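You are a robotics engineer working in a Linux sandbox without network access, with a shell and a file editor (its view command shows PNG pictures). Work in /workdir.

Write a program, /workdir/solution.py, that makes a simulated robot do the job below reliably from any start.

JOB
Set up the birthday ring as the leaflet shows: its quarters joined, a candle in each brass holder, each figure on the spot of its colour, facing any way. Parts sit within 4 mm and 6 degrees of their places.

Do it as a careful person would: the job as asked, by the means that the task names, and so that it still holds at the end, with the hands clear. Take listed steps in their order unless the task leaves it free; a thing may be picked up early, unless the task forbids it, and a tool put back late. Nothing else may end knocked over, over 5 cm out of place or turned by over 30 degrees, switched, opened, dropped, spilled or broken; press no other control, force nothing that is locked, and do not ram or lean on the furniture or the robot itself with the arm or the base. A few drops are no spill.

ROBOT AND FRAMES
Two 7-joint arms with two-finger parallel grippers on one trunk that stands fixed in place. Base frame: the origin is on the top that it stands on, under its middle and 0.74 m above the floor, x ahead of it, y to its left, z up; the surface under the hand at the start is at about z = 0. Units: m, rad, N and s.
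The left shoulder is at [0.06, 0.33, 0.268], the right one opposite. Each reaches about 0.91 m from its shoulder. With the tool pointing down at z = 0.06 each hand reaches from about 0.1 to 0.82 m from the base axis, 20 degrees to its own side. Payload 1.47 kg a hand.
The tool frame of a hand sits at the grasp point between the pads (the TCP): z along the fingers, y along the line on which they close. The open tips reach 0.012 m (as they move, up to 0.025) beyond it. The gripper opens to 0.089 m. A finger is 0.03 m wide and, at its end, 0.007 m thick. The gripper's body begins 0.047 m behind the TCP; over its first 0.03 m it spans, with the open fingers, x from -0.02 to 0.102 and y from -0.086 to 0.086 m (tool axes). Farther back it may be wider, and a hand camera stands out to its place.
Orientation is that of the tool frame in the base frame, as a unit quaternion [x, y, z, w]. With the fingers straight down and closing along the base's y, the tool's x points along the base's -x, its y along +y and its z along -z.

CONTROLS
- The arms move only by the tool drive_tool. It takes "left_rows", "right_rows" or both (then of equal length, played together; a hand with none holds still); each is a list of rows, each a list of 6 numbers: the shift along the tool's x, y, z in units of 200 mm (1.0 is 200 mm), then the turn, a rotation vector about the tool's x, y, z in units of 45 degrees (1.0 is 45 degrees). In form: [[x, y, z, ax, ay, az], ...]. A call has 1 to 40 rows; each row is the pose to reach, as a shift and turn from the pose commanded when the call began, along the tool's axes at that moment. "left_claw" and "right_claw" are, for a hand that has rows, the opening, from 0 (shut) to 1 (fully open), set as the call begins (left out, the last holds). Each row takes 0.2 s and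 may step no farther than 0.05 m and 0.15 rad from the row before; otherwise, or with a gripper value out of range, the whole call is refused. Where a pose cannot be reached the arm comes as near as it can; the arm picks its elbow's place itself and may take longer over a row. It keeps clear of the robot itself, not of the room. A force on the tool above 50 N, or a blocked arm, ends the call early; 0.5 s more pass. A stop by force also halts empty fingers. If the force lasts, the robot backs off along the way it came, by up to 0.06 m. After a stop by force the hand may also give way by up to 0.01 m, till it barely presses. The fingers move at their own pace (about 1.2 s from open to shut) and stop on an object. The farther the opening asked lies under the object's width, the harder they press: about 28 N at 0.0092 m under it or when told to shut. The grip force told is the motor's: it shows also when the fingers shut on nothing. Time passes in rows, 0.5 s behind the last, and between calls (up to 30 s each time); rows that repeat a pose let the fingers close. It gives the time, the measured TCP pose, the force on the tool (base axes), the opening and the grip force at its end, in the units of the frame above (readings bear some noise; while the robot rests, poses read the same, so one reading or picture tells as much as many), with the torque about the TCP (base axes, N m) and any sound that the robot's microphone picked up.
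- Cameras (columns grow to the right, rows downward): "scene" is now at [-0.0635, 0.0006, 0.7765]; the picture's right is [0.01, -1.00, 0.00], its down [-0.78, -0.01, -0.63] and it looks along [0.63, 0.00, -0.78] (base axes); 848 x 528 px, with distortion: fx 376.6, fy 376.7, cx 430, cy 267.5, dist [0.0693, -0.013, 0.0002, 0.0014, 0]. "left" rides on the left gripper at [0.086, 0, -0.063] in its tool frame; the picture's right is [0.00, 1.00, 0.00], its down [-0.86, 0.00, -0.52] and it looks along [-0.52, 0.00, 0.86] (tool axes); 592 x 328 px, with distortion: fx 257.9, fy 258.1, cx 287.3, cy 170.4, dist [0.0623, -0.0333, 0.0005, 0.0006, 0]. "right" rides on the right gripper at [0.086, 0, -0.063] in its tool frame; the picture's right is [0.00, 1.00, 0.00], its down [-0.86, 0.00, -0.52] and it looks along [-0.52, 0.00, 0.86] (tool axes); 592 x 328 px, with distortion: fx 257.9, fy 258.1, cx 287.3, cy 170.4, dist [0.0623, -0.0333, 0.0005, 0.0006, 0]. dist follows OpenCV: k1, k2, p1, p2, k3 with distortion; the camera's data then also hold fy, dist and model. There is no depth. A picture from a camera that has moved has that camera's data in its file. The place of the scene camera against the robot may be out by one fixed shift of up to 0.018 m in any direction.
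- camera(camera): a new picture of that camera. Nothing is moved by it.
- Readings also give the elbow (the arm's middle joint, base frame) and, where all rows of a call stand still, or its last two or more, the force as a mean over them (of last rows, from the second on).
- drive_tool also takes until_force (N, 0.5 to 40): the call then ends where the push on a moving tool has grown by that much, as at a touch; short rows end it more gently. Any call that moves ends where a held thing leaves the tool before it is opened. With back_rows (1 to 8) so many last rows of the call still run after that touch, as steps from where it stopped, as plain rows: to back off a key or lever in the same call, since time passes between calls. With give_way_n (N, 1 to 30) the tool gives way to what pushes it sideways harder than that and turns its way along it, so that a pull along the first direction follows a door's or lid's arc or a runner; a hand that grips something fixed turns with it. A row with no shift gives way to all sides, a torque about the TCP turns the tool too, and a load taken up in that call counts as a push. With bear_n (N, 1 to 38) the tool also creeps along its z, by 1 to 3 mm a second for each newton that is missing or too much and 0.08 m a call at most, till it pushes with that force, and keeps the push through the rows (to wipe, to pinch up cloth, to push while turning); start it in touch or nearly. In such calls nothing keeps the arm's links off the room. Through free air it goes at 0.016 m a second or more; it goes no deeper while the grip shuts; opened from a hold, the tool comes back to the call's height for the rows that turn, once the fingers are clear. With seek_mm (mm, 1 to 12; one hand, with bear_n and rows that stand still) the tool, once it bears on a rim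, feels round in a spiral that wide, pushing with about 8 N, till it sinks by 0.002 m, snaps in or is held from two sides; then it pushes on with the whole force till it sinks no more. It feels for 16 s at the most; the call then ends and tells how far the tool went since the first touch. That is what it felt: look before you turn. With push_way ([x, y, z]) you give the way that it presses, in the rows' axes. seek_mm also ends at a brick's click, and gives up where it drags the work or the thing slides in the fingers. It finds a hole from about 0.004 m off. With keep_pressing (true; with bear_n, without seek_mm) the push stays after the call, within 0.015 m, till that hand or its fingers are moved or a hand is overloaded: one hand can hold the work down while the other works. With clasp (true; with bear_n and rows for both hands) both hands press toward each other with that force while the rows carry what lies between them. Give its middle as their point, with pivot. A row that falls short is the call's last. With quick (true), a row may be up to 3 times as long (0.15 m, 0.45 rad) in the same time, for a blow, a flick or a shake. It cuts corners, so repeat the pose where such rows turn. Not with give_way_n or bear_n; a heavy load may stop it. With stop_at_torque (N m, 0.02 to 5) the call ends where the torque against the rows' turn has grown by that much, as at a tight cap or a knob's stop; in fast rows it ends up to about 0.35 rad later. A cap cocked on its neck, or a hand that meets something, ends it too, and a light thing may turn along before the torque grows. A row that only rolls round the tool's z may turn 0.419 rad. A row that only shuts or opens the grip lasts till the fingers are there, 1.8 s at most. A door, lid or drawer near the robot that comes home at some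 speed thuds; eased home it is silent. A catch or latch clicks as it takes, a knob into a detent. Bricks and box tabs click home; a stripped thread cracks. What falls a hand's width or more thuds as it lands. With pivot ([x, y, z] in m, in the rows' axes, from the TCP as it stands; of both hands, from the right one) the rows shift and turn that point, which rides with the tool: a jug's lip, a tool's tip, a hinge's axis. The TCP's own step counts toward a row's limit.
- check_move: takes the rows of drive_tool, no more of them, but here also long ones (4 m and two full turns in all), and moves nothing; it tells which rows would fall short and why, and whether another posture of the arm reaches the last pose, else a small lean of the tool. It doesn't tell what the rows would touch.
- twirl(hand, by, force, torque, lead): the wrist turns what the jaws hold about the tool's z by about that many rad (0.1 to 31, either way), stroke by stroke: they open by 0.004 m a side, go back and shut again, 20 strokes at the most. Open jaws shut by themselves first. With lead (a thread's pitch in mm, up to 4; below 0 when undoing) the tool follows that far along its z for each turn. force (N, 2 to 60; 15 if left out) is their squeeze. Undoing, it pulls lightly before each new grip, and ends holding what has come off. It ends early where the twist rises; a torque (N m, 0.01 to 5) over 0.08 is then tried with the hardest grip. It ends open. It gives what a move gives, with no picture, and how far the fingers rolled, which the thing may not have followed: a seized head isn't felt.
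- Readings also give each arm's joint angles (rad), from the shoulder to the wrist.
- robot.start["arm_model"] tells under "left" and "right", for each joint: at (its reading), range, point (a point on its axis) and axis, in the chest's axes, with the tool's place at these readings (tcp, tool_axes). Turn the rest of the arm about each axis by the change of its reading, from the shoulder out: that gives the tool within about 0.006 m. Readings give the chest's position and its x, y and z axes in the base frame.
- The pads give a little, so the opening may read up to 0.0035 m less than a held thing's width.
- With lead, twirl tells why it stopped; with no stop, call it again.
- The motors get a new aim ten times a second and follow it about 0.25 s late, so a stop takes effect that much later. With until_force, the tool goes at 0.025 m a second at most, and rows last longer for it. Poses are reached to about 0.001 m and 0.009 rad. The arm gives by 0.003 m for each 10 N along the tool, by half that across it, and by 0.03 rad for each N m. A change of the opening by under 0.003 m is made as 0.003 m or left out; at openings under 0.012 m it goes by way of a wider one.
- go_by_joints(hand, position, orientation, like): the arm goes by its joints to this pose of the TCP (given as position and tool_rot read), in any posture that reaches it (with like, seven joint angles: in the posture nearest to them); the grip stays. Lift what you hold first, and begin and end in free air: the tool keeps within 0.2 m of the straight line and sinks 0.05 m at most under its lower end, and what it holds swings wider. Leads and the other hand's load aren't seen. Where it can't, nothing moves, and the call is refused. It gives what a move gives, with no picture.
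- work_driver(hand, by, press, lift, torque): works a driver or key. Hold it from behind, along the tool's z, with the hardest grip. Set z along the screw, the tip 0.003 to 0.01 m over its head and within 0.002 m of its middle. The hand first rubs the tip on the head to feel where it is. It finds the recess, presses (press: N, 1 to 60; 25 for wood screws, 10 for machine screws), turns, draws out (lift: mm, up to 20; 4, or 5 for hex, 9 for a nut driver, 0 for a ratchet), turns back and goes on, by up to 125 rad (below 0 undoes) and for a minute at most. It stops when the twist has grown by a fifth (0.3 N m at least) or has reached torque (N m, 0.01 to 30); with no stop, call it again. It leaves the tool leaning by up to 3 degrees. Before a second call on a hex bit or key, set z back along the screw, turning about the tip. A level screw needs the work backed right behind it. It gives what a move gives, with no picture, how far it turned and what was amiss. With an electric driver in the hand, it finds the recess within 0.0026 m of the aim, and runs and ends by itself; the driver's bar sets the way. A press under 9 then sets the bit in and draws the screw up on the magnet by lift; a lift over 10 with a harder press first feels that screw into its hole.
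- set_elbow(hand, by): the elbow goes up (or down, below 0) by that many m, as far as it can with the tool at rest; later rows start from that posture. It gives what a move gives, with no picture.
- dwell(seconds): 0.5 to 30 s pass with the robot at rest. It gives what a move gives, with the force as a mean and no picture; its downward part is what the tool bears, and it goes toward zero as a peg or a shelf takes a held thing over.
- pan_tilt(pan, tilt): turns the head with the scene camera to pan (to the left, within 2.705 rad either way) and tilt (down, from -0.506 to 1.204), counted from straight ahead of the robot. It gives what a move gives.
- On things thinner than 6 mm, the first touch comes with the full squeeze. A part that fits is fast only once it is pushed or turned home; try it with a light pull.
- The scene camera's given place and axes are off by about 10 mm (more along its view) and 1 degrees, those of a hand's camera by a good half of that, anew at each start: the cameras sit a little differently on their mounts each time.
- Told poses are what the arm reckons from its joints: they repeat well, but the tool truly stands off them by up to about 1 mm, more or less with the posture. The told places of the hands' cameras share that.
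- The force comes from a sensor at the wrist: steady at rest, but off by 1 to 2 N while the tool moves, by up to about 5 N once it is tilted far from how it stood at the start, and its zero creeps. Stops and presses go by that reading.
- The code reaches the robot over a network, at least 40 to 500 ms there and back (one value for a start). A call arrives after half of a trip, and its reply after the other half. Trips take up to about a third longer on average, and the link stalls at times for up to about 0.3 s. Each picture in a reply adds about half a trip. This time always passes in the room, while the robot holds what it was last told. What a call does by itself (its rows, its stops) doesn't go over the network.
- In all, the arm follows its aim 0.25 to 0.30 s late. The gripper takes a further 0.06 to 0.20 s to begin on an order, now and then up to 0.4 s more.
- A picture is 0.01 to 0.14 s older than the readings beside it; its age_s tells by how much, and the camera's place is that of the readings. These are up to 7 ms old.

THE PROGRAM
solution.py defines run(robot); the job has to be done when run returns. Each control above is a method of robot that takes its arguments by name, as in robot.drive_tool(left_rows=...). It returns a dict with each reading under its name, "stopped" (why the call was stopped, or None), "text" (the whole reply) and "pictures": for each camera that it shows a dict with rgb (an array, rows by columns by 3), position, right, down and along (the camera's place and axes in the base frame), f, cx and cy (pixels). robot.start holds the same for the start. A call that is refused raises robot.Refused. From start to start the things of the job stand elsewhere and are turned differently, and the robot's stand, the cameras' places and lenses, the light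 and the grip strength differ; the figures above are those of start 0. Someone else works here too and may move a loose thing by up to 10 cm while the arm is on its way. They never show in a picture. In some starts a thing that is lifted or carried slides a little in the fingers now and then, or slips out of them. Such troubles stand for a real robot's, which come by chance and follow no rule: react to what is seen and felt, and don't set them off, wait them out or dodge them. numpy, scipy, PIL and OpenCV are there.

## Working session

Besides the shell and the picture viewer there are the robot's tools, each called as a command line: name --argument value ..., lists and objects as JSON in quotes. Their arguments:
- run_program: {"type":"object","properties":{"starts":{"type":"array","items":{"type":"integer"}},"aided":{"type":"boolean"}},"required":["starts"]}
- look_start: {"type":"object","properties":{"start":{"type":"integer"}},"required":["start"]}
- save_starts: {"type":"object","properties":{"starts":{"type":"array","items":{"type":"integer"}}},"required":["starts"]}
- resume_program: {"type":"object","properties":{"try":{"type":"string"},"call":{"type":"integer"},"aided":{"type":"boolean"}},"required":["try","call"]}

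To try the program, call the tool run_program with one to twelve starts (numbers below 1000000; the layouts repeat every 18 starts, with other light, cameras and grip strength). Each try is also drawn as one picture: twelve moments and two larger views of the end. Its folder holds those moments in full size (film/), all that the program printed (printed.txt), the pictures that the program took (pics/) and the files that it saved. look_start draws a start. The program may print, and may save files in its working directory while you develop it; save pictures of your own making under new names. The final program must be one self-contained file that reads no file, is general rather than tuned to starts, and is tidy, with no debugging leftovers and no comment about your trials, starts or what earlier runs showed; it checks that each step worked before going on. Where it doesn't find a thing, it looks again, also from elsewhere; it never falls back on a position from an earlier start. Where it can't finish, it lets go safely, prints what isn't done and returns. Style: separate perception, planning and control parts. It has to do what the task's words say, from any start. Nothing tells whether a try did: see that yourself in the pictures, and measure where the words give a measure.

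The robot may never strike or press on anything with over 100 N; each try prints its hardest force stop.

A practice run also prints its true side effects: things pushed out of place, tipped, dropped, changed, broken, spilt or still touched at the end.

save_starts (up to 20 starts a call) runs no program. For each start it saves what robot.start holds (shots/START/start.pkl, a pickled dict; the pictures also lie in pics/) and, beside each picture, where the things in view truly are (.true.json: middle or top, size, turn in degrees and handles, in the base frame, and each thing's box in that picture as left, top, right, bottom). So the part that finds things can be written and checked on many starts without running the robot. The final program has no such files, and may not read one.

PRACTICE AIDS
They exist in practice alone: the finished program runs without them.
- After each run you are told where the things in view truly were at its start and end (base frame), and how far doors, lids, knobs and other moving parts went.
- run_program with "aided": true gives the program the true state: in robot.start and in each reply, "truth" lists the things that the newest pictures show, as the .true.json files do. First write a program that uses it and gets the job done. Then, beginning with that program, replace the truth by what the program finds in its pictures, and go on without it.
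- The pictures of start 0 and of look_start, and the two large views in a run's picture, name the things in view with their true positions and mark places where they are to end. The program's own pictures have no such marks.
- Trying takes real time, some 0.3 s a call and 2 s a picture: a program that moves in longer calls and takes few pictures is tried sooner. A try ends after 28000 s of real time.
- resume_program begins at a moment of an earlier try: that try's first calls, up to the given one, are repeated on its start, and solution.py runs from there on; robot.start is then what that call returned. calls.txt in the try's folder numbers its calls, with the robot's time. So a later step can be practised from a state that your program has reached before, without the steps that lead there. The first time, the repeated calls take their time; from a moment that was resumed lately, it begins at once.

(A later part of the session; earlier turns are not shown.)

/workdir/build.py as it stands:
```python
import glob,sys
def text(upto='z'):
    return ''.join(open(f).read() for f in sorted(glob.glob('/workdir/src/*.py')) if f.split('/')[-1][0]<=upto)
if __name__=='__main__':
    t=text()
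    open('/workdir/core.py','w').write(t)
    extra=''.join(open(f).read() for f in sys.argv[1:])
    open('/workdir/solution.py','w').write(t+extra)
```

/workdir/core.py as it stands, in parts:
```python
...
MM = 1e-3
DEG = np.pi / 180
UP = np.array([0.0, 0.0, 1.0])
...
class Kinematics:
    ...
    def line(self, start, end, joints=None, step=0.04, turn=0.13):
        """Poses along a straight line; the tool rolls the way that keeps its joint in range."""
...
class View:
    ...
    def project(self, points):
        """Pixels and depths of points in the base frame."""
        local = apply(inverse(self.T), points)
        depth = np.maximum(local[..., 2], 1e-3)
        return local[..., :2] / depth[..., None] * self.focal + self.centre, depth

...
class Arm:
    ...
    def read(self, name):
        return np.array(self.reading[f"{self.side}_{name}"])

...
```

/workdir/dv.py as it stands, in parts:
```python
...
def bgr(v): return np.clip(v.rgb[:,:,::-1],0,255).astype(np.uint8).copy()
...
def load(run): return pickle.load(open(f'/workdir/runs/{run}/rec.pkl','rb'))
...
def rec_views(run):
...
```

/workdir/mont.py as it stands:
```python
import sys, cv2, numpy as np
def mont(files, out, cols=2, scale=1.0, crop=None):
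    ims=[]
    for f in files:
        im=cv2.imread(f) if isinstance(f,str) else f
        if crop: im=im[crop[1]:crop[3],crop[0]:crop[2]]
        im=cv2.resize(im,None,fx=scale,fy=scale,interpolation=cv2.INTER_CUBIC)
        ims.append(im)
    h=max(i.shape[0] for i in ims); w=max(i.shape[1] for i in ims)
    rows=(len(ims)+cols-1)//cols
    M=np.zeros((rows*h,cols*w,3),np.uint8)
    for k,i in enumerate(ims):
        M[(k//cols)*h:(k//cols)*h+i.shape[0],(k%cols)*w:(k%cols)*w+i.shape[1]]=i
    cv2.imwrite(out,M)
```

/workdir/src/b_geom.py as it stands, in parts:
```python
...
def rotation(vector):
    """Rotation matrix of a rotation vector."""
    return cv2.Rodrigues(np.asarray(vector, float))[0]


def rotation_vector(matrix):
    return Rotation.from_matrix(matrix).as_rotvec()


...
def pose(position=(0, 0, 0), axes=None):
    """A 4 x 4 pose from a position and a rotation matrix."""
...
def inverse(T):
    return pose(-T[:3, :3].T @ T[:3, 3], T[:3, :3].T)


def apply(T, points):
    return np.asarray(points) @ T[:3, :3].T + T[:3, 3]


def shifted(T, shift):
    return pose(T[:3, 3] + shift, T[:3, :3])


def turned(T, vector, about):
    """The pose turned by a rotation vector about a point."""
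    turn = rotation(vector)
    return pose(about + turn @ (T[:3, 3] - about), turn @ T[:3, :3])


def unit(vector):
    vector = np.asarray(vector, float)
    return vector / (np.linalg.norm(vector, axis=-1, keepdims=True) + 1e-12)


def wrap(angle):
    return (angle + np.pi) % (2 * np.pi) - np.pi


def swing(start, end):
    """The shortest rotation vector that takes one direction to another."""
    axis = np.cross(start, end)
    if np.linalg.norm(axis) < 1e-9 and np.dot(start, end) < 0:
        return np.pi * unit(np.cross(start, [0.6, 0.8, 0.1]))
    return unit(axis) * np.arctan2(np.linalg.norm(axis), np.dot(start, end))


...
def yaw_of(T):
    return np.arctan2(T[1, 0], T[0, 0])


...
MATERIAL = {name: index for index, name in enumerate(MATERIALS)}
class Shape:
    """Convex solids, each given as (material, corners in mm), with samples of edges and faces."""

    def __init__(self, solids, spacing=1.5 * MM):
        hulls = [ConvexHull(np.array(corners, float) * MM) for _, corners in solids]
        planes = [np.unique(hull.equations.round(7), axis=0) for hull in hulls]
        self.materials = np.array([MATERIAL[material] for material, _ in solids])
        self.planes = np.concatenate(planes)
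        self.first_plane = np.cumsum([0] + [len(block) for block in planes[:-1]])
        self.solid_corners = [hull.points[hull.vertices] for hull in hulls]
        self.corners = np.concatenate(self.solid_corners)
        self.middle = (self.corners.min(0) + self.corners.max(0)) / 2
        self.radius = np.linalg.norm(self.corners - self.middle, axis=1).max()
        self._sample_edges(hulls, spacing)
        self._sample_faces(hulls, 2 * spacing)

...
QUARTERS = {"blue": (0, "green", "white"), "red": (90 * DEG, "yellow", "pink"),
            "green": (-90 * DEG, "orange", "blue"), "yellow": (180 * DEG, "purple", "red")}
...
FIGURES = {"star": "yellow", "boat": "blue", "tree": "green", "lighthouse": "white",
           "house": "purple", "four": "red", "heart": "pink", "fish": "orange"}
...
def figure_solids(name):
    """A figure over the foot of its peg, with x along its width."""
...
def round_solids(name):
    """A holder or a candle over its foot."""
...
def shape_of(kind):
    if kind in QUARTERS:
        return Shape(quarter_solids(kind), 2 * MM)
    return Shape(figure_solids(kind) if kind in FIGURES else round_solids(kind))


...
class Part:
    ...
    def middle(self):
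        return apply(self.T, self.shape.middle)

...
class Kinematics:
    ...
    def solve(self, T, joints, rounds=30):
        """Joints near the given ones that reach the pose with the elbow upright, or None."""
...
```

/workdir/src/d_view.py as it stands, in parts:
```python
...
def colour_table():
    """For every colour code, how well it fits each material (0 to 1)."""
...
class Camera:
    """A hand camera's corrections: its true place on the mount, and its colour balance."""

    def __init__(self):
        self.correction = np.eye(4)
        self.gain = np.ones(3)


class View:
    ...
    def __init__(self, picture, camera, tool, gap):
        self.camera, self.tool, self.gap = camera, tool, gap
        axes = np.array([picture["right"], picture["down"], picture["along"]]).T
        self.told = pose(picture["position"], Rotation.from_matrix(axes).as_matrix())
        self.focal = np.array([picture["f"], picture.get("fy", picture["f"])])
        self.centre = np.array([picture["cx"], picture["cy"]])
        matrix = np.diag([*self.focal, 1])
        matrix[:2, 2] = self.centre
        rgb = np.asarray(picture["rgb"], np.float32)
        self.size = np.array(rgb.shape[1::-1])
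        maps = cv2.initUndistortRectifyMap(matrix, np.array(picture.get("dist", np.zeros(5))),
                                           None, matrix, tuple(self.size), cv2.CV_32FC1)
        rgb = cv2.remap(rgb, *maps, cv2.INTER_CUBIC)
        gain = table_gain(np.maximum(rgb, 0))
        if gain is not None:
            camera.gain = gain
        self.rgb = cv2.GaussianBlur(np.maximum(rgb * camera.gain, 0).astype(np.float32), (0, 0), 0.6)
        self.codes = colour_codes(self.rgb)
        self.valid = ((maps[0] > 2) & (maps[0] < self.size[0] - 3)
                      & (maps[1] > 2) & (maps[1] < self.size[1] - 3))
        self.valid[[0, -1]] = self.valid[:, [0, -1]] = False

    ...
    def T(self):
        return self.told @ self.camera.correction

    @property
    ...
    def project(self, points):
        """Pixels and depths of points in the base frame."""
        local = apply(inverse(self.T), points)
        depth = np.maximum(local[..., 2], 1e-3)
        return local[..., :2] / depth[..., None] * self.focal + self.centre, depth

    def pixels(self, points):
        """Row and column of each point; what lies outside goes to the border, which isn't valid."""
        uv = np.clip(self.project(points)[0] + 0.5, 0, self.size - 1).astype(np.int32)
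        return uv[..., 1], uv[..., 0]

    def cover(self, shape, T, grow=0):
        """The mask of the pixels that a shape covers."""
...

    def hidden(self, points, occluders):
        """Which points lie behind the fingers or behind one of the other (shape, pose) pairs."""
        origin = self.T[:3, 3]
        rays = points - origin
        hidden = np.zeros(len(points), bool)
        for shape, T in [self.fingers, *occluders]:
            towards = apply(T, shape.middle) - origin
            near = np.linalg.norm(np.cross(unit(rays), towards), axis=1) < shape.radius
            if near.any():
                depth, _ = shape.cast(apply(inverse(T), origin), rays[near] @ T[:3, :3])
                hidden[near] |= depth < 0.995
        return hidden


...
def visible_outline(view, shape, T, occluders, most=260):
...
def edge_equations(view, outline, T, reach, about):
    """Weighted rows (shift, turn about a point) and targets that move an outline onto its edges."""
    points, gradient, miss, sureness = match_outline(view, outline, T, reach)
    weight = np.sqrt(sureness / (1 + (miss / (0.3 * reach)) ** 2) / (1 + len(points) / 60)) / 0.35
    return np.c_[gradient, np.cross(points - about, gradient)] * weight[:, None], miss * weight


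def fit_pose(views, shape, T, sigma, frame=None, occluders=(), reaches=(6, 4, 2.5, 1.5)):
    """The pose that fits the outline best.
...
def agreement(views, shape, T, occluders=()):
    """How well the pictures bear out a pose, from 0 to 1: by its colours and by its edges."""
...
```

```bash
cd /workdir; cat > src/e_search.py <<'EOF'


# =============================================================================
# Perception: calibrating a camera and searching for things
# =============================================================================

def calibrate(views, shape, T):
    """Corrects the views' camera so that they agree on a shape that lies flat on the table."""
    camera = views[0].camera
    sigma = np.r_[0.05, 0.05, 0.7 * MM, 0.2 * DEG, 0.2 * DEG, 1, [0.01] * 3, [1.5 * DEG] * 3]
    for reach in (22, 14, 9, 6, 4, 2.5, 1.5, 1.5):
        about, blocks, targets = apply(T, shape.middle), [], []
        for view in views:
            outline = visible_outline(view, shape, T, ())
            if len(outline.points) > 5:
                rows, misses = edge_equations(view, outline, T, reach, about)
                turn_rows = rows[:, 3:] + np.cross(about - view.T[:3, 3], rows[:, :3])
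                blocks.append(np.c_[rows, -rows[:, :3] @ view.T[:3, :3], -turn_rows @ view.T[:3, :3]])
                targets.append(misses)
        if not blocks:
            break
        rows, targets = np.concatenate(blocks), np.concatenate(targets)
        state = np.r_[0, 0, about[2] - shape.middle[2], swing(UP, T[:3, 2]),
                      camera.correction[:3, 3], rotation_vector(camera.correction[:3, :3])]
        step = np.linalg.solve(rows.T @ rows + np.diag(sigma ** -2), rows.T @ targets - state / sigma ** 2)
        T = shifted(turned(T, step[3:6], about), step[:3])
        camera.correction = camera.correction @ pose(step[6:9], rotation(step[9:]))
    return T


class Search:
    """Finds shapes by their colours in a set of views, in pixels that nothing known explains."""

    def __init__(self, views, low, high, known=(), cell=6 * MM):
        self.views, self.known = views, []
        self.random = np.random.default_rng(len(views))
        self.free = [view.valid & ~view.cover(*view.fingers, 3) for view in views]
        grids = np.meshgrid(*[np.arange(a, b + cell / 2, cell) for a, b in zip(low, high)])
        self.voxels = np.stack(grids, -1).reshape(-1, 3).astype(np.float32)
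        self.spots = [np.ravel_multi_index(view.pixels(self.voxels), view.valid.shape) for view in views]
        for shape, T in known:
            self.explain(shape, T)

    def explain(self, shape, T):
        self.known.append((shape, T))
        for view, free in zip(self.views, self.free):
            free &= ~view.explained(shape, T)

    def voxel_scores(self, material):
        fits = np.ascontiguousarray(colour_table()[:, material])
        total, count = 0, 0
        for view, free, spots in zip(self.views, self.free, self.spots):
            total = total + (fits[view.codes] * free).ravel()[spots]
            count = count + free.ravel()[spots]
        return total / (count + 1.0)

    def scores(self, shape, poses, samples):
        """For many poses at once: the area that shows the shape's colours, less that which doesn't."""
        pick = np.linspace(0, len(shape.face_points) - 1, samples).astype(int)
        pick = pick[shape.face_materials[pick] < MATERIAL["black"]]
        turns = poses[:, :3, :3].transpose(0, 2, 1).astype(np.float32)
        points = shape.face_points[pick].astype(np.float32) @ turns + poses[:, None, :3, 3].astype(np.float32)
        normals = shape.face_normals[pick].astype(np.float32) @ turns
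        total = 0
        for view, free in zip(self.views, self.free):
            towards = unit(view.T[:3, 3] - points[:, 0]).astype(np.float32)
            facing = np.maximum((normals @ towards[..., None])[..., 0], 0)
            at = view.pixels(points)
            fits = colour_table()[view.codes[at], shape.face_materials[pick]]
            total = total + (facing * free[at] * (fits - 0.35)).sum(1)
        return total / len(pick)

    def guesses(self, shape, material, attitudes, levels, count):
        """Random resting poses that put a point of the given material on a voxel of its colour."""
        weights = self.voxel_scores(material) ** 6 + 1e-12
        voxels = self.voxels[self.random.choice(len(weights), count, p=weights / weights.sum())]
        own = shape.face_points[shape.face_materials == material]
        yaws = Rotation.from_rotvec(np.outer(self.random.uniform(-np.pi, np.pi, count), UP)).as_matrix()
        turns = yaws @ np.array(attitudes)[self.random.integers(len(attitudes), size=count)]
        poses = np.tile(np.eye(4), (count, 1, 1))
        poses[:, :3, :3] = turns
        poses[:, :3, 3] = voxels - np.einsum("nij,nj->ni", turns, self.random.choice(own, count))
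        lowest = poses[:, 2, 3] + (turns[:, 2] @ shape.corners.T).min(1)
        level = np.array(levels)[np.abs(lowest[:, None] - levels).argmin(1)]
        poses[:, 2, 3] += level - lowest
        return poses

    def climb(self, shape, poses, freedom):
        """Improves each pose by random steps that grow smaller."""
        tries = 14
        for size in 0.72 ** np.arange(9):
            steps = self.random.normal(size=(len(poses), tries, 6)) * freedom * size
            steps[:, 0] = 0
            turns = Rotation.from_rotvec(steps[..., 3:].reshape(-1, 3) * 0.012 / shape.radius).as_matrix()
            trials = np.repeat(poses, tries, axis=0)
            middles = trials[:, :3, :3] @ shape.middle + trials[:, :3, 3]
            trials[:, :3, :3] = turns @ trials[:, :3, :3]
            trials[:, :3, 3] = middles + steps[..., :3].reshape(-1, 3) * 0.006 - trials[:, :3, :3] @ shape.middle
            scores = self.scores(shape, trials, 110).reshape(-1, tries)
            poses = trials.reshape(-1, tries, 4, 4)[np.arange(len(poses)), scores.argmax(1)]
        return poses, scores.max(1)

    def candidates(self, shape, material, attitudes, levels, freedom, count=3, effort=3000):
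        poses = self.guesses(shape, MATERIAL[material], attitudes, levels, effort)
        poses = distinct(shape, poses, self.scores(shape, poses, 50), 24)
        return distinct(shape, *self.climb(shape, poses, np.array(freedom)), count)


def distinct(shape, poses, scores, count):
    """The best poses that differ clearly from each other."""
    probes = shape.middle + np.array([[0, 0, 1], [0, 0, -1], [shape.sidedness, 0, 0]]) * shape.radius
    places = probes @ poses[:, :3, :3].transpose(0, 2, 1) + poses[:, None, :3, 3]
    left, chosen = np.argsort(-scores), []
    while len(left) and len(chosen) < count:
        chosen.append(left[0])
        left = left[np.linalg.norm(places[left] - places[left[0]], axis=2).max(1) > 0.5 * shape.radius]
    return poses[chosen]
EOF
python - <<'EOF'
p='/workdir/src/b_geom.py'; s=open(p).read()
s=s.replace('''    def __init__(self, solids, spacing=1.5 * MM):
''','''    def __init__(self, solids, spacing=1.5 * MM, sidedness=1):
        self.sidedness = sidedness
''')
s=s.replace('''    return Shape(figure_solids(kind) if kind in FIGURES else round_solids(kind))''','''    return Shape(figure_solids(kind)) if kind in FIGURES else Shape(round_solids(kind), sidedness=0)''')
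open(p,'w').write(s)
p='/workdir/src/d_view.py'; s=open(p).read()
s=s.replace('''        local = apply(inverse(self.T), points)
        depth''','''        T = self.T.astype(points.dtype)
        local = (points - T[:3, 3]) @ T[:3, :3]
        depth''')
s=s.replace('''        self.focal = np.array([picture["f"], picture.get("fy", picture["f"])])
        self.centre = np.array([picture["cx"], picture["cy"]])''','''        self.focal = np.float32([picture["f"], picture.get("fy", picture["f"])])
        self.centre = np.float32([picture["cx"], picture["cy"]])''')
s=s.replace("self.size = np.array(rgb.shape[1::-1])","self.size = np.int16(rgb.shape[1::-1])")
s=s.replace("None, matrix, tuple(self.size), cv2.CV_32FC1)","None, matrix, self.size.tolist(), cv2.CV_32FC1)")
s=s.replace('''    def hidden(self, points, occluders):''','''    def explained(self, shape, T):
        """The pixels on and beside a shape that show one of its colours."""
        fits = colour_table()[:, np.unique(shape.materials)].max(1)[self.codes] > 0.2
        return self.cover(shape, T, 2) & (cv2.dilate(fits.astype(np.uint8), np.ones((3, 3), np.uint8)) > 0)

    def hidden(self, points, occluders):''')
open(p,'w').write(s)
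EOF
python build.py; cat >> dv.py <<'EOF'
RUNS={s:(f'007_start{s}' if s<9 and s!=7 else f'008_start{s}') for s in range(18)}
NAMES={'blue ring':'blue','green ring':'green','yellow ring':'yellow','red ring':'red','holder':'holder','beeswax':'candle','four':'four','boat':'boat','fish':'fish','lighthouse':'lighthouse','star':'star','heart':'heart','tree':'tree','house':'house'}
def truth(s):
    out={}
    for f in glob.glob(f'/workdir/shots/{s}/pics/*.true.json'):
        for t in json.load(open(f))['things']:
            k=[v for n,v in NAMES.items() if n in t['name']]
            if k: out[(k[0],tuple(t['centre']))]=t
    return [(k[0],t) for k,t in out.items()]
def centre(kind,T):
    return apply(T,np.array([0.097,0,0.01]) if kind in QUARTERS else np.array([0,0,shape_of(kind).middle[2]]))
EOF
cat > t_cal.py <<'EOF'
from dv import *
out={}
for s in range(18):
    V,cams=rec_views(RUNS[s]); sh=shape_of('blue'); tr=[t for k,t in truth(s) if k=='blue'][0]
    for h,first,sl in (('right',[V[1]],V[2:8]),('left',V[13:14],V[13:19])):
        t=time.time()
        S=Search(first,(0.3,-0.2,0.015),(0.7,0.2,0.015))
        c=S.candidates(sh,'blue',[np.eye(3)],[0.0],(1,1,0,0,0,1),1)[0]; t1=time.time()-t
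        T=calibrate(sl,sh,c); t2=time.time()-t
        ag=[round(agreement([v],sh,T),2) for v in sl]
        fits=np.array([centre('blue',fit_pose([v],sh,T,[.003,.003,1e-5,1e-4,1e-4,.02],reaches=(2,1.5)))[:2] for v in sl])
        print(s,h,((centre('blue',T)-tr['centre'])*1000).round(1),round(wrap(yaw_of(T)-(tr['yaw']+90)*DEG)/DEG,1),(cams[h].correction[:3,3]*1000).round(1),(rotation_vector(cams[h].correction[:3,:3])/DEG).round(2),np.array(ag),(fits.std(0)*1000).round(2),round(t1,1),round(t2,1))
        out[s,h]=cams[h].correction,T
pickle.dump(out,open('cals.pkl','wb'))
EOF
python t_cal.py
```

```text
0 right [-0.9  0.6 -1. ] -0.3 [ 1.  -6.7 15.1] [-0.82  0.24 -0.04] [0.97 0.97 0.97 0.97 0.96 0.97] [0.09 0.11] 0.4 0.6
0 left [ 0.8  1.5 -1.8] -0.7 [ 1.2 -1.  -8.5] [-0.09 -0.28  1.15] [0.97 0.97 0.97 0.96 0.96 0.96] [0.16 0.1 ] 0.0 0.3
1 right [-0.6  1.5 -0.4] 0.7 [-2.2 -3.2 -4.5] [-0.27  0.71 -0.45] [0.97 0.97 0.95 0.96 0.96 0.97] [0.19 0.12] 0.0 0.3
1 left [ 0.8  1.2 -1.3] 0.7 [-2.1  1.  -9.1] [-0.53  0.14 -0.03] [0.97 0.97 0.96 0.96 0.95 0.95] [0.12 0.06] 0.0 0.3
2 right [ 0.6  0.9 -0.5] -0.5 [-3.8  3.3 -3.3] [-0.68 -0.06  0.39] [0.97 0.97 0.96 0.96 0.97 0.97] [0.08 0.1 ] 0.0 0.3
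2 left [-1.3  0.5 -0.6] -0.2 [-9.3  3.7 11.2] [0.1  0.32 0.42] [0.97 0.97 0.97 0.97 0.96 0.96] [0.06 0.07] 0.0 0.3
3 right [ 0.7 -0.5  0. ] -0.0 [ 6.4  4.  -3.8] [ 0.06 -0.28 -0.04] [0.96 0.97 0.96 0.96 0.97 0.97] [0.08 0.09] 0.0 0.4
3 left [-0.3 -0.8 -0.9] 0.2 [-0.2  2.4 -7.9] [0.14 0.03 0.37] [0.97 0.97 0.96 0.96 0.96 0.97] [0.13 0.11] 0.0 0.3
4 right [ 0.8 -0.1  0.3] -0.8 [ 0.1  0.9 -2.7] [ 0.06 -0.47  1.01] [0.96 0.96 0.97 0.96 0.97 0.94] [0.4  0.12] 0.0 0.4
4 left [-0.6  1.  -1.5] -1.0 [ 0.9  1.5 -1.8] [-0.43 -0.47  1.39] [0.95 0.96 0.96 0.95 0.96 0.96] [0.24 0.22] 0.1 0.4
5 right [-0.6 -0.3 -0.6] 0.4 [-3.3  0.3  5.6] [-0.32 -0.38  0.23] [0.96 0.97 0.97 0.96 0.97 0.96] [0.12 0.08] 0.1 0.4
5 left [ 0.5  0.3 -0.6] 0.2 [-2.2  3.  -2.5] [-0.27  0.4  -0.43] [0.97 0.97 0.97 0.96 0.98 0.97] [0.06 0.04] 0.1 0.4
6 right [-1.4 -0.4 -1. ] 0.8 [-0.4 -0.8  5.4] [-0.46  0.51 -0.54] [0.98 0.98 0.97 0.97 0.97 0.96] [0.08 0.11] 0.1 0.4
6 left [-1.6  1.  -1.1] 0.3 [-4.2 -0.6  6.6] [-0.45  0.04  0.43] [0.98 0.98 0.97 0.97 0.98 0.97] [0.09 0.13] 0.1 0.3
7 right [ 0.   0.5 -1.2] 0.6 [0.2 0.8 7.4] [-0.16  0.26  0.2 ] [0.97 0.97 0.97 0.96 0.96 0.96] [0.23 0.14] 0.0 0.4
7 left [ 1.1 -0.1 -2.1] 1.4 [ 4.7  4.7 10.2] [-1.13  0.13 -0.76] [0.96 0.97 0.96 0.96 0.95 0.97] [0.12 0.08] 0.0 0.4
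8 right [ 0.5 -0.9 -0. ] -0.2 [-5.4 -1.6 -8.4] [ 0.19  0.44 -0.17] [0.97 0.97 0.97 0.96 0.96 0.97] [0.22 0.19] 0.0 0.4
8 left [-1.7 -0.  -1.1] -0.4 [6.7 3.  4. ] [-0.31  0.19  0.46] [0.97 0.98 0.97 0.96 0.97 0.96] [0.1  0.11] 0.0 0.4
9 right [-0.7 -0.9 -0.7] -1.4 [-0.6 -1.   4.2] [ 0.32 -0.42  0.87] [0.97 0.97 0.96 0.96 0.97 0.95] [0.15 0.1 ] 0.0 0.4
9 left [0.5 0.7 0.3] -0.7 [-0.6  1.2 10.7] [-0.72  0.04  0.4 ] [0.96 0.96 0.96 0.96 0.95 0.97] [0.12 0.11] 0.1 0.4
10 right [ 0.6  0.3 -1.1] -0.0 [-3.8 -0.1 -3.3] [-0.48 -0.15  0.58] [0.96 0.95 0.94 0.95 0.95 0.96] [0.15 0.15] 0.1 0.4
10 left [-1.   2.1 -1.4] -0.2 [3.  0.2 5.6] [-0.28 -0.13  0.15] [0.98 0.97 0.97 0.98 0.96 0.96] [0.14 0.08] 0.0 0.4
11 right [-0.7  0.3 -1.7] -1.8 [ 1.8 -2.7 -6.2] [-0.68 -0.26  2.01] [0.97 0.97 0.96 0.96 0.96 0.96] [0.19 0.25] 0.1 0.4
11 left [ 0.8  1.7 -1.3] -0.5 [-3.9  0.   6.2] [-0.8   0.33  0.32] [0.97 0.97 0.96 0.97 0.97 0.97] [0.1  0.12] 0.1 0.4
12 right [-0.9  1.5 -0.6] -0.1 [  0.7  -5.2 -15.7] [ 0.08 -0.09 -0.02] [0.97 0.96 0.96 0.95 0.96 0.95] [0.14 0.09] 0.1 0.4
12 left [ 0.5  0.5 -1. ] -0.5 [ 4.3  4.8 -7.7] [0.16 0.35 0.5 ] [0.97 0.96 0.97 0.96 0.96 0.97] [0.13 0.05] 0.1 0.4
13 right [-0.2  2.  -0.7] 0.1 [2.9 2.2 1.8] [-0.05 -0.18  0.29] [0.98 0.97 0.96 0.95 0.97 0.97] [0.14 0.11] 0.1 0.4
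13 left [ 0.3  0.6 -0.9] 0.4 [ 3.9 -1.2 12.2] [-0.47  0.18 -0.48] [0.97 0.97 0.97 0.97 0.96 0.95] [0.1  0.06] 0.1 0.4
14 right [ 0.3 -1.2 -0.8] -0.1 [ -4.5 -11.2  -5.9] [-0.11  0.46 -0.23] [0.97 0.96 0.96 0.95 0.95 0.96] [0.08 0.08] 0.1 0.4
14 left [-1.1  0.6 -1.1] -1.2 [ 3.2 -3.8 -0.9] [-0.31 -0.37  0.52] [0.97 0.97 0.97 0.96 0.98 0.94] [0.19 0.1 ] 0.1 0.4
15 right [-0.7  0.6 -0.4] 0.7 [ 1.2  4.9 -6.2] [-0.47 -0.15 -0.54] [0.97 0.97 0.97 0.96 0.96 0.96] [0.06 0.13] 0.1 0.4
15 left [-1.  -0.8 -0.5] 0.7 [ 4.1 -1.5 -7.3] [-0.15  0.13 -0.48] [0.97 0.97 0.97 0.96 0.97 0.96] [0.08 0.15] 0.1 0.4
16 right [-0.4 -0.3 -1. ] 0.1 [ 1.8 -4.4 -6.4] [ 0.12 -0.57 -0.01] [0.97 0.97 0.96 0.97 0.96 0.93] [0.35 0.17] 0.1 0.4
16 left [-0.5  1.7 -1.4] 0.8 [ 3.5 -5.5  9. ] [ 0.86  0.56 -0.51] [0.97 0.96 0.96 0.95 0.97 0.95] [0.23 0.2 ] 0.1 0.4
17 right [-1.5  0.7 -0.3] 0.4 [-2.8  2.8 -3.8] [-0.29  0.1  -0.22] [0.97 0.97 0.97 0.96 0.97 0.97] [0.14 0.12] 0.1 0.4
17 left [-0.2  0.7 -0.5] 0.4 [-1.2  0.9 10. ] [ 0.25  0.35 -0.31] [0.97 0.97 0.97 0.96 0.97 0.96] [0.14 0.05] 0.0 0.3
```

```bash
cd /workdir; sed -i 's/sigma = np.r_\[0.05, 0.05, 0.7 \* MM, 0.2 \* DEG, 0.2 \* DEG, 1,/sigma = np.r_[0.05, 0.05, 0.01 * MM, 0.05 * DEG, 0.05 * DEG, 1,/' src/e_search.py; python build.py; cat > t_cal.py <<'EOF'
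from dv import *
out={}
for s in range(18):
    V,cams=rec_views(RUNS[s]); sh=shape_of('blue'); tr=[t for k,t in truth(s) if k=='blue'][0]
    for h,first,sl in (('right',[V[1]],V[2:8]),('left',V[13:14],V[13:19])):
        t=time.time()
        S=Search(first,(0.3,-0.2,0.015),(0.7,0.2,0.015))
        c=S.candidates(sh,'blue',[np.eye(3)],[0.0],(1,1,0,0,0,1),1)[0]; t1=time.time()-t
        T=calibrate(sl,sh,c); 
        al=[v for v in V if v.side==h and agreement([v],sh,T)>0.6]
        T=calibrate(al,sh,T); t2=time.time()-t
        ag=[round(agreement([v],sh,T),2) for v in al]
        fits=np.array([centre('blue',fit_pose([v],sh,T,[.003,.003,1e-5,1e-4,1e-4,.02],reaches=(2,1.5)))[:2] for v in sl])
        print(s,h,((centre('blue',T)-tr['centre'])*1000).round(1),round(wrap(yaw_of(T)-(tr['yaw']+90)*DEG)/DEG,1),(cams[h].correction[:3,3]*1000).round(1),(rotation_vector(cams[h].correction[:3,:3])/DEG).round(2),len(al),min(ag),(fits.std(0)*1000).round(2),round(t2,1))
        out[s,h]=cams[h].correction,T
pickle.dump(out,open('cals.pkl','wb'))
EOF
python t_cal.py | awk 'NR%1==0' | cut -c1-120
cat >> dv.py <<'EOF'
def cal_views(s):
    V,cams=rec_views(RUNS[s]); C=pickle.load(open('/workdir/cals.pkl','rb'))
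    for h in cams: cams[h].correction=C[s,h][0]
    return V
def ortho(V,z,x0,x1,y0,y1,res,how='median'):
    xs=np.arange(x1,x0,-res); ys=np.arange(y1,y0,-res); X,Y=np.meshgrid(xs,ys,indexing='ij'); P=np.stack([X,Y,np.full(X.shape,z)],-1); A=[]
    for v in V:
        uv=v.project(P)[0].astype(np.float32); im=cv2.remap(v.rgb,uv[...,0],uv[...,1],cv2.INTER_LINEAR)
        ok=(v.valid&~v.cover(*v.fingers,4))[v.pixels(P)]; im[~ok]=np.nan; A.append(im)
    import warnings; warnings.simplefilter('ignore')
    return np.nan_to_num(np.nanmedian(np.array(A),0))[:,:,::-1].clip(0,255).astype(np.uint8).copy()
EOF
python -c "
from dv import *
ims=[]
for s in (0,1,4,12,9,16):
    im=ortho(cal_views(s),0,0.1,0.8,-0.5,0.55,0.0017)
    for x in np.arange(0.1,0.81,0.1): cv2.line(im,(0,int((0.8-x)/.0017)),(im.shape[1],int((0.8-x)/.0017)),(255,0,255),1)
    for y in np.arange(-0.4,0.51,0.1): cv2.line(im,(int((0.55-y)/.0017),0),(int((0.55-y)/.0017),im.shape[0]),(255,0,255),1)
    ims.append(im)
mont(ims,'v/a.png',3,1)"
```

```text
0 right [-0.9  0.7 -0. ] -0.2 [ 1.2 -5.5 14. ] [-0.62  0.18 -0.09] 12 0.94 [0.17 0.19] 1.3
0 left [ 0.8  1.3 -0. ] -0.2 [ 0.5  0.1 -9.9] [-0.05 -0.03  0.78] 10 0.94 [0.16 0.38] 0.9
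1 right [-0.6  1.5 -0. ] 0.4 [-2.1 -2.2 -5.2] [-0.09  0.63 -0.19] 12 0.95 [0.2  0.17] 1.0
1 left [ 0.8  1.1 -0. ] 0.4 [ -1.5   2.8 -10.4] [-0.25 -0.    0.19] 10 0.92 [0.23 0.28] 0.9
2 right [ 0.5  0.9 -0. ] -0.2 [-5.1  3.5 -3.8] [-0.7   0.29  0.2 ] 11 0.95 [0.15 0.16] 1.0
2 left [-1.4  0.5 -0. ] -0.2 [-9.4  4.3 10.3] [0.14 0.33 0.43] 12 0.94 [0.12 0.15] 1.0
3 right [ 0.7 -0.7 -0. ] 0.5 [ 5.8  3.9 -3.8] [ 0.05 -0.03 -0.55] 12 0.94 [0.12 0.09] 1.0
3 left [-0.3 -1.  -0. ] 0.5 [-0.5  3.  -8.7] [0.16 0.18 0.1 ] 12 0.9 [0.16 0.2 ] 1.0
4 right [ 0.8 -0.2  0. ] -0.0 [-0.3  2.1 -2.6] [ 0.39 -0.25  0.3 ] 12 0.94 [0.42 0.19] 1.0
4 left [-0.6  1.  -0. ] -1.1 [ 0.1  2.  -3. ] [-0.5  -0.29  1.58] 6 0.94 [0.23 0.38] 0.7
5 right [-0.6 -0.3 -0. ] 0.5 [-3.5  1.3  5.1] [-0.12 -0.32  0.14] 12 0.92 [0.15 0.16] 1.0
5 left [ 0.4  0.1 -0. ] 0.5 [-1.9  3.9 -3.4] [-0.13  0.39 -0.77] 12 0.93 [0.12 0.18] 1.0
6 right [-1.4 -0.3 -0. ] 0.5 [0.5 0.3 4.4] [-0.3   0.21 -0.3 ] 12 0.92 [0.14 0.23] 1.0
6 left [-1.6  1.  -0. ] 0.4 [-4.4  0.5  5.7] [-0.33  0.11  0.32] 11 0.93 [0.15 0.25] 0.9
7 right [-0.   0.6 -0. ] 0.4 [1.1 1.5 6.4] [-0.15 -0.03  0.33] 10 0.85 [0.25 0.25] 0.9
7 left [ 1.   0.2 -0. ] 0.5 [5.7 6.1 8.3] [-1.03 -0.27  0.  ] 14 0.84 [0.34 0.45] 1.1
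8 right [ 0.5 -1.  -0. ] -0.3 [-5.2 -1.6 -8.6] [ 0.18  0.38 -0.07] 12 0.93 [0.22 0.19] 0.9
8 left [-1.7 -0.1 -0. ] -0.2 [7.  3.8 3.1] [-0.27  0.17  0.25] 14 0.87 [0.1  0.28] 1.1
9 right [-0.6 -1.  -0. ] -0.2 [-2.1  0.1  3.8] [ 0.5   0.12 -0.18] 8 0.94 [0.22 0.15] 0.9
9 left [0.5 0.6 0. ] -0.1 [-1.3  1.8 11. ] [-0.5   0.3  -0.05] 12 0.84 [0.11 0.14] 1.0
10 right [ 0.7  0.5 -0. ] -0.1 [-3.7  1.6 -4.4] [-0.2  -0.2   0.61] 12 0.94 [0.17 0.3 ] 1.0
10 left [-1.1  1.9 -0. ] 0.0 [2.4 1.3 4.4] [-0.17  0.09  0.  ] 11 0.88 [0.13 0.31] 0.8
11 right [-0.6  0.3 -0. ] 0.0 [ 0.  -0.5 -7.7] [-0.34  0.4   0.3 ] 8 0.93 [0.37 0.24] 0.9
11 left [ 0.9  1.7 -0. ] -0.2 [-4.7  1.5  5.3] [-0.57  0.61  0.12] 7 0.96 [0.16 0.3 ] 0.8
12 right [-0.8  1.6 -0. ] -0.4 [  0.2  -4.2 -16.1] [ 0.25 -0.01  0.31] 9 0.94 [0.19 0.19] 0.9
12 left [ 0.5  0.5 -0. ] -0.3 [ 4.3  6.1 -8.9] [0.35 0.38 0.42] 12 0.86 [0.14 0.25] 1.0
13 right [-0.2  2.1 -0. ] 0.3 [2.9 3.7 1.3] [ 0.26 -0.16  0.13] 10 0.95 [0.23 0.16] 0.9
13 left [ 0.2  0.6 -0. ] 0.3 [ 4.8 -0.3 11.1] [-0.38 -0.05 -0.49] 11 0.91 [0.18 0.25] 1.0
14 right [ 0.3 -1.1 -0. ] -0.5 [-3.6 -9.9 -6.6] [0.13 0.2  0.05] 11 0.94 [0.11 0.18] 0.9
14 left [-1.3  0.6 -0. ] -0.4 [ 1.8 -2.6 -1.7] [-0.13  0.1  -0.16] 13 0.88 [0.14 0.26] 1.1
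15 right [-0.7  0.8 -0. ] 0.4 [ 1.5  5.8 -6.7] [-0.31 -0.3  -0.26] 12 0.94 [0.07 0.15] 1.0
15 left [-1.  -0.7 -0. ] 0.4 [ 4.9 -1.  -7.5] [-0.07 -0.08 -0.26] 12 0.88 [0.08 0.21] 1.0
16 right [-0.3 -0.3 -0. ] 0.5 [ 1.6 -3.8 -7.4] [ 0.19 -0.47 -0.38] 12 0.93 [0.28 0.37] 1.0
16 left [-0.5  1.6 -0. ] 1.3 [ 2.3 -5.8  8. ] [ 0.62  0.94 -0.85] 6 0.93 [0.25 0.33] 0.8
17 right [-1.4  0.9 -0. ] -0.2 [-2.2  3.2 -4.1] [-0.21 -0.12  0.28] 11 0.84 [0.14 0.16] 0.9
17 left [-0.1  0.9 -0. ] -0.2 [0.2 1.  9.4] [ 0.21 -0.09  0.17] 10 0.87 [0.18 0.15] 0.9
```

View /workdir/v/a.png

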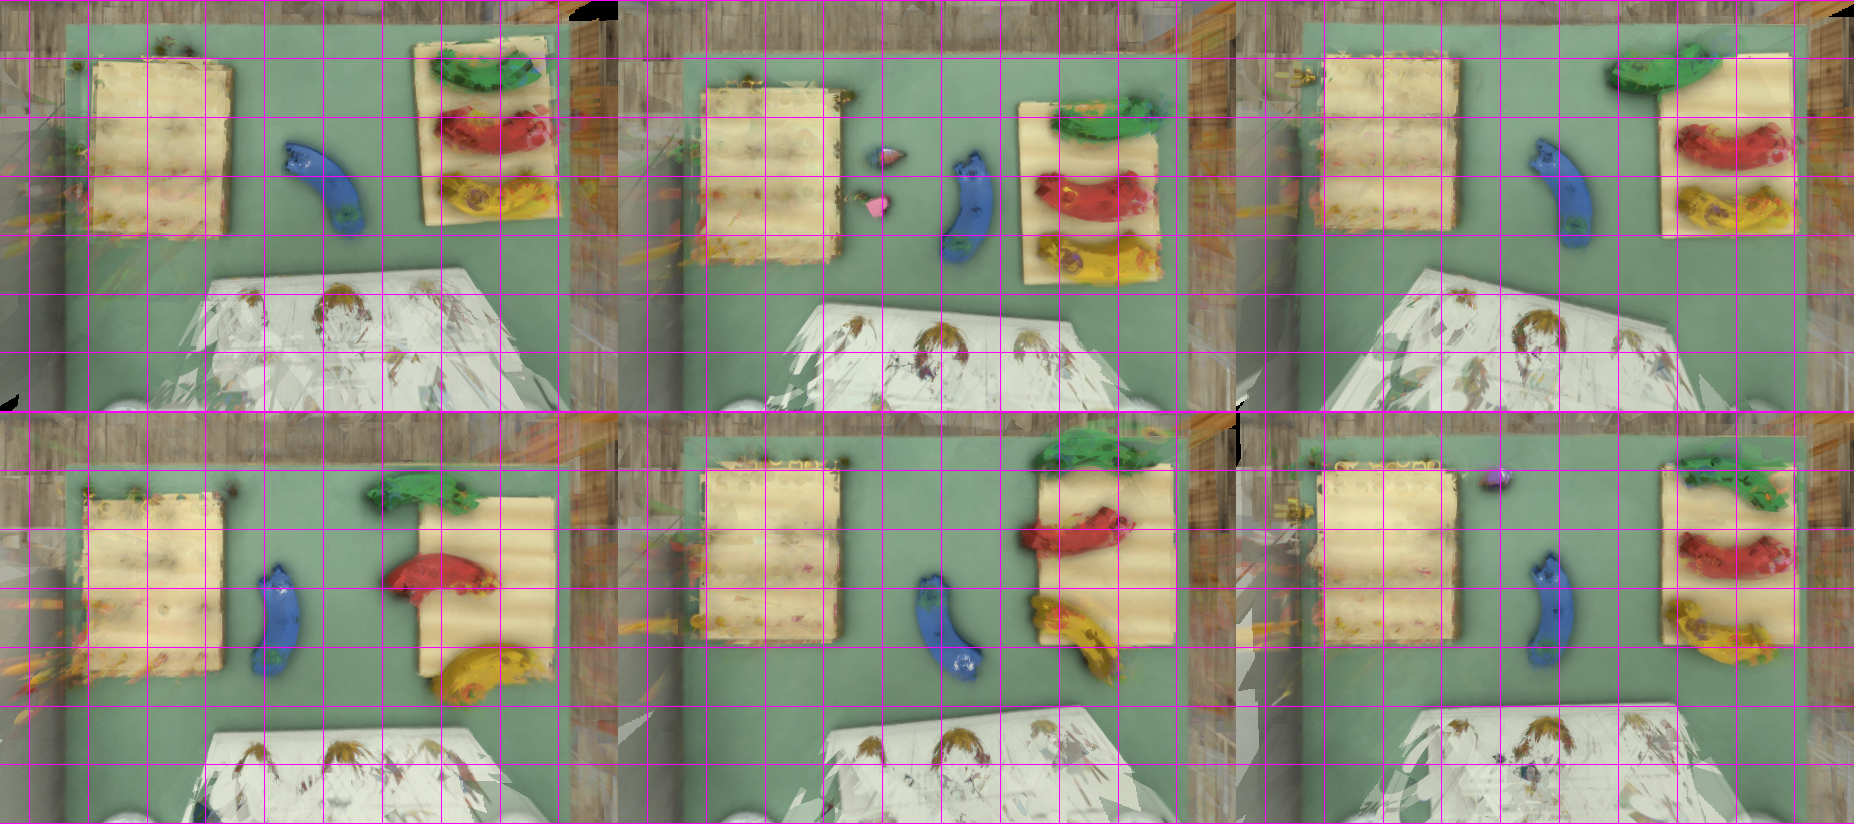

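```bash
cd /workdir; python - <<'EOF'
p='/workdir/src/d_view.py'; s=open(p).read()
s=s.replace('''    """A hand camera's corrections: its true place on the mount, and its colour balance."""

    def __init__(self):
        self.correction = np.eye(4)
''','''    """A hand camera's corrections: its place on the mount, its arm's offset and its colours."""

    def __init__(self):
        self.correction = np.eye(4)
        self.offset = np.zeros(3)
''')
s=s.replace("self.camera, self.tool, self.gap = camera, tool, gap","self.camera, self.told_tool, self.gap = camera, tool, gap")
s=s.replace('''        return self.told @ self.camera.correction
''','''        return shifted(self.told @ self.camera.correction, self.camera.offset)

    @property
    def tool(self):
        return shifted(self.told_tool, self.camera.offset)
''')
open(p,'w').write(s)
p='/workdir/src/e_search.py'; s=open(p).read()
s=s.replace("0.05, 0.05, 0.01 * MM, 0.05 * DEG, 0.05 * DEG, 1,","0.05, 0.05, 1 * MM, 0.1 * DEG, 0.1 * DEG, 1,")
s=s.replace('''pose(step[6:9], rotation(step[9:]))
    return T
''','''pose(step[6:9], rotation(step[9:]))
    error = UP * (apply(T, shape.middle)[2] - shape.middle[2])
    camera.offset = camera.offset - error
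    return shifted(T, -error)
''')
open(p,'w').write(s)
p='/workdir/t_cal.py'; s=open(p).read()
s=s.replace("agreement([v],sh,T)>0.6","agreement([v],sh,T)>0.3")
s=s.replace("out[s,h]=cams[h].correction,T","""if h=='left': cams[h].offset[:2]+=(centre('blue',out[s,'right'][1])-centre('blue',T))[:2]
        out[s,h]=cams[h].correction,T,cams[h].offset""").replace("len(al),min(ag)","round(cams[h].offset[2]*1000,1),len(al),min(ag)")
open(p,'w').write(s)
p='/workdir/dv.py'; s=open(p).read()
s=s.replace("for h in cams: cams[h].correction=C[s,h][0]","for h in cams: cams[h].correction=C[s,h][0]; cams[h].offset=C[s,h][2]")
open(p,'w').write(s)
EOF
python build.py; python t_cal.py | cut -c1-120 | awk '{print}' | sed -n '1,12p;33,34p'
python -c "
from dv import *
V=cal_views(4); ims=[]
def grid(im,x1,y1,res):
    for x in np.arange(0.1,0.81,0.05): cv2.line(im,(0,round((x1-x)/res)),(im.shape[1],round((x1-x)/res)),(255,0,255),1)
    for y in np.arange(-0.5,0.61,0.05): cv2.line(im,(round((y1-y)/res),0),(round((y1-y)/res),im.shape[0]),(255,0,255),1)
    return im
ims.append(grid(ortho(V[19:],.02,0.35,0.8,0.1,0.5,0.0007),.8,.5,.0007))
ims.append(grid(ortho(V[8:13],.009,0.35,0.8,-0.45,-0.05,0.0007),.8,-.05,.0007))
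ims.append(grid(ortho([V[22]],.17,0.35,0.8,0.25,0.65,0.0007),.8,.65,.0007))
mont(ims,'v/a.png',3,1)
V=cal_views(12); mont([bgr(V[i]) for i in (0,1,12,19,20,22)],'v/b.png',3,1)"
```

```text
0 right [-0.9  0.6 -0. ] -0.2 [ 1.2 -5.9 15. ] [-0.61  0.18 -0.09] 1.0 12 0.94 [0.11 0.07] 1.4
0 left [0.8 1.4 0. ] -0.2 [ 0.9 -0.6 -8.5] [-0.01 -0.13  0.72] 2.0 12 0.94 [0.19 0.07] 1.0
1 right [-0.6  1.5 -0. ] 0.4 [-2.1 -2.4 -4.8] [-0.09  0.63 -0.19] 0.5 12 0.95 [0.2  0.13] 1.0
1 left [0.8 1.2 0. ] 0.4 [-1.7  2.  -9.1] [-0.27  0.02  0.17] 1.4 12 0.9 [0.14 0.06] 1.0
2 right [ 0.5  0.9 -0. ] -0.3 [-5.   3.2 -3.3] [-0.69  0.29  0.2 ] 0.6 11 0.95 [0.12 0.12] 1.0
2 left [-1.4  0.6  0. ] -0.2 [-9.4  3.9 10.9] [0.14 0.33 0.43] 0.7 12 0.94 [0.09 0.07] 1.0
3 right [ 0.7 -0.7 -0. ] 0.5 [ 5.8  3.9 -3.8] [ 0.05 -0.03 -0.55] -0.0 12 0.94 [0.12 0.09] 1.0
3 left [-0.3 -0.9 -0. ] 0.5 [-0.6  2.5 -7.9] [0.16 0.19 0.1 ] 0.9 12 0.9 [0.13 0.1 ] 1.0
4 right [ 0.8 -0.1 -0. ] -0.0 [-0.3  2.3 -2.9] [ 0.39 -0.24  0.3 ] -0.4 12 0.94 [0.42 0.15] 0.9
4 left [-0.6  0.8  0. ] 0.1 [-0.1  3.  -1.3] [-0.02 -0.05  0.35] 1.6 12 0.92 [0.31 0.23] 1.0
5 right [-0.6 -0.3 -0. ] 0.5 [-3.5  1.   5.7] [-0.11 -0.32  0.14] 0.7 12 0.92 [0.12 0.08] 1.0
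5 left [ 0.4  0.2 -0. ] 0.5 [-2.   3.6 -2.7] [-0.13  0.39 -0.77] 0.8 12 0.93 [0.1  0.06] 1.0
16 right [-0.4 -0.4 -0. ] 0.4 [ 1.7 -4.1 -6.5] [ 0.2  -0.47 -0.37] 1.0 12 0.93 [0.31 0.22] 1.0
16 left [-0.3  1.7  0. ] 0.5 [ 5.2 -5.8  9. ] [ 0.78  0.07 -0.38] 1.5 12 0.91 [0.31 0.24] 0.9
```

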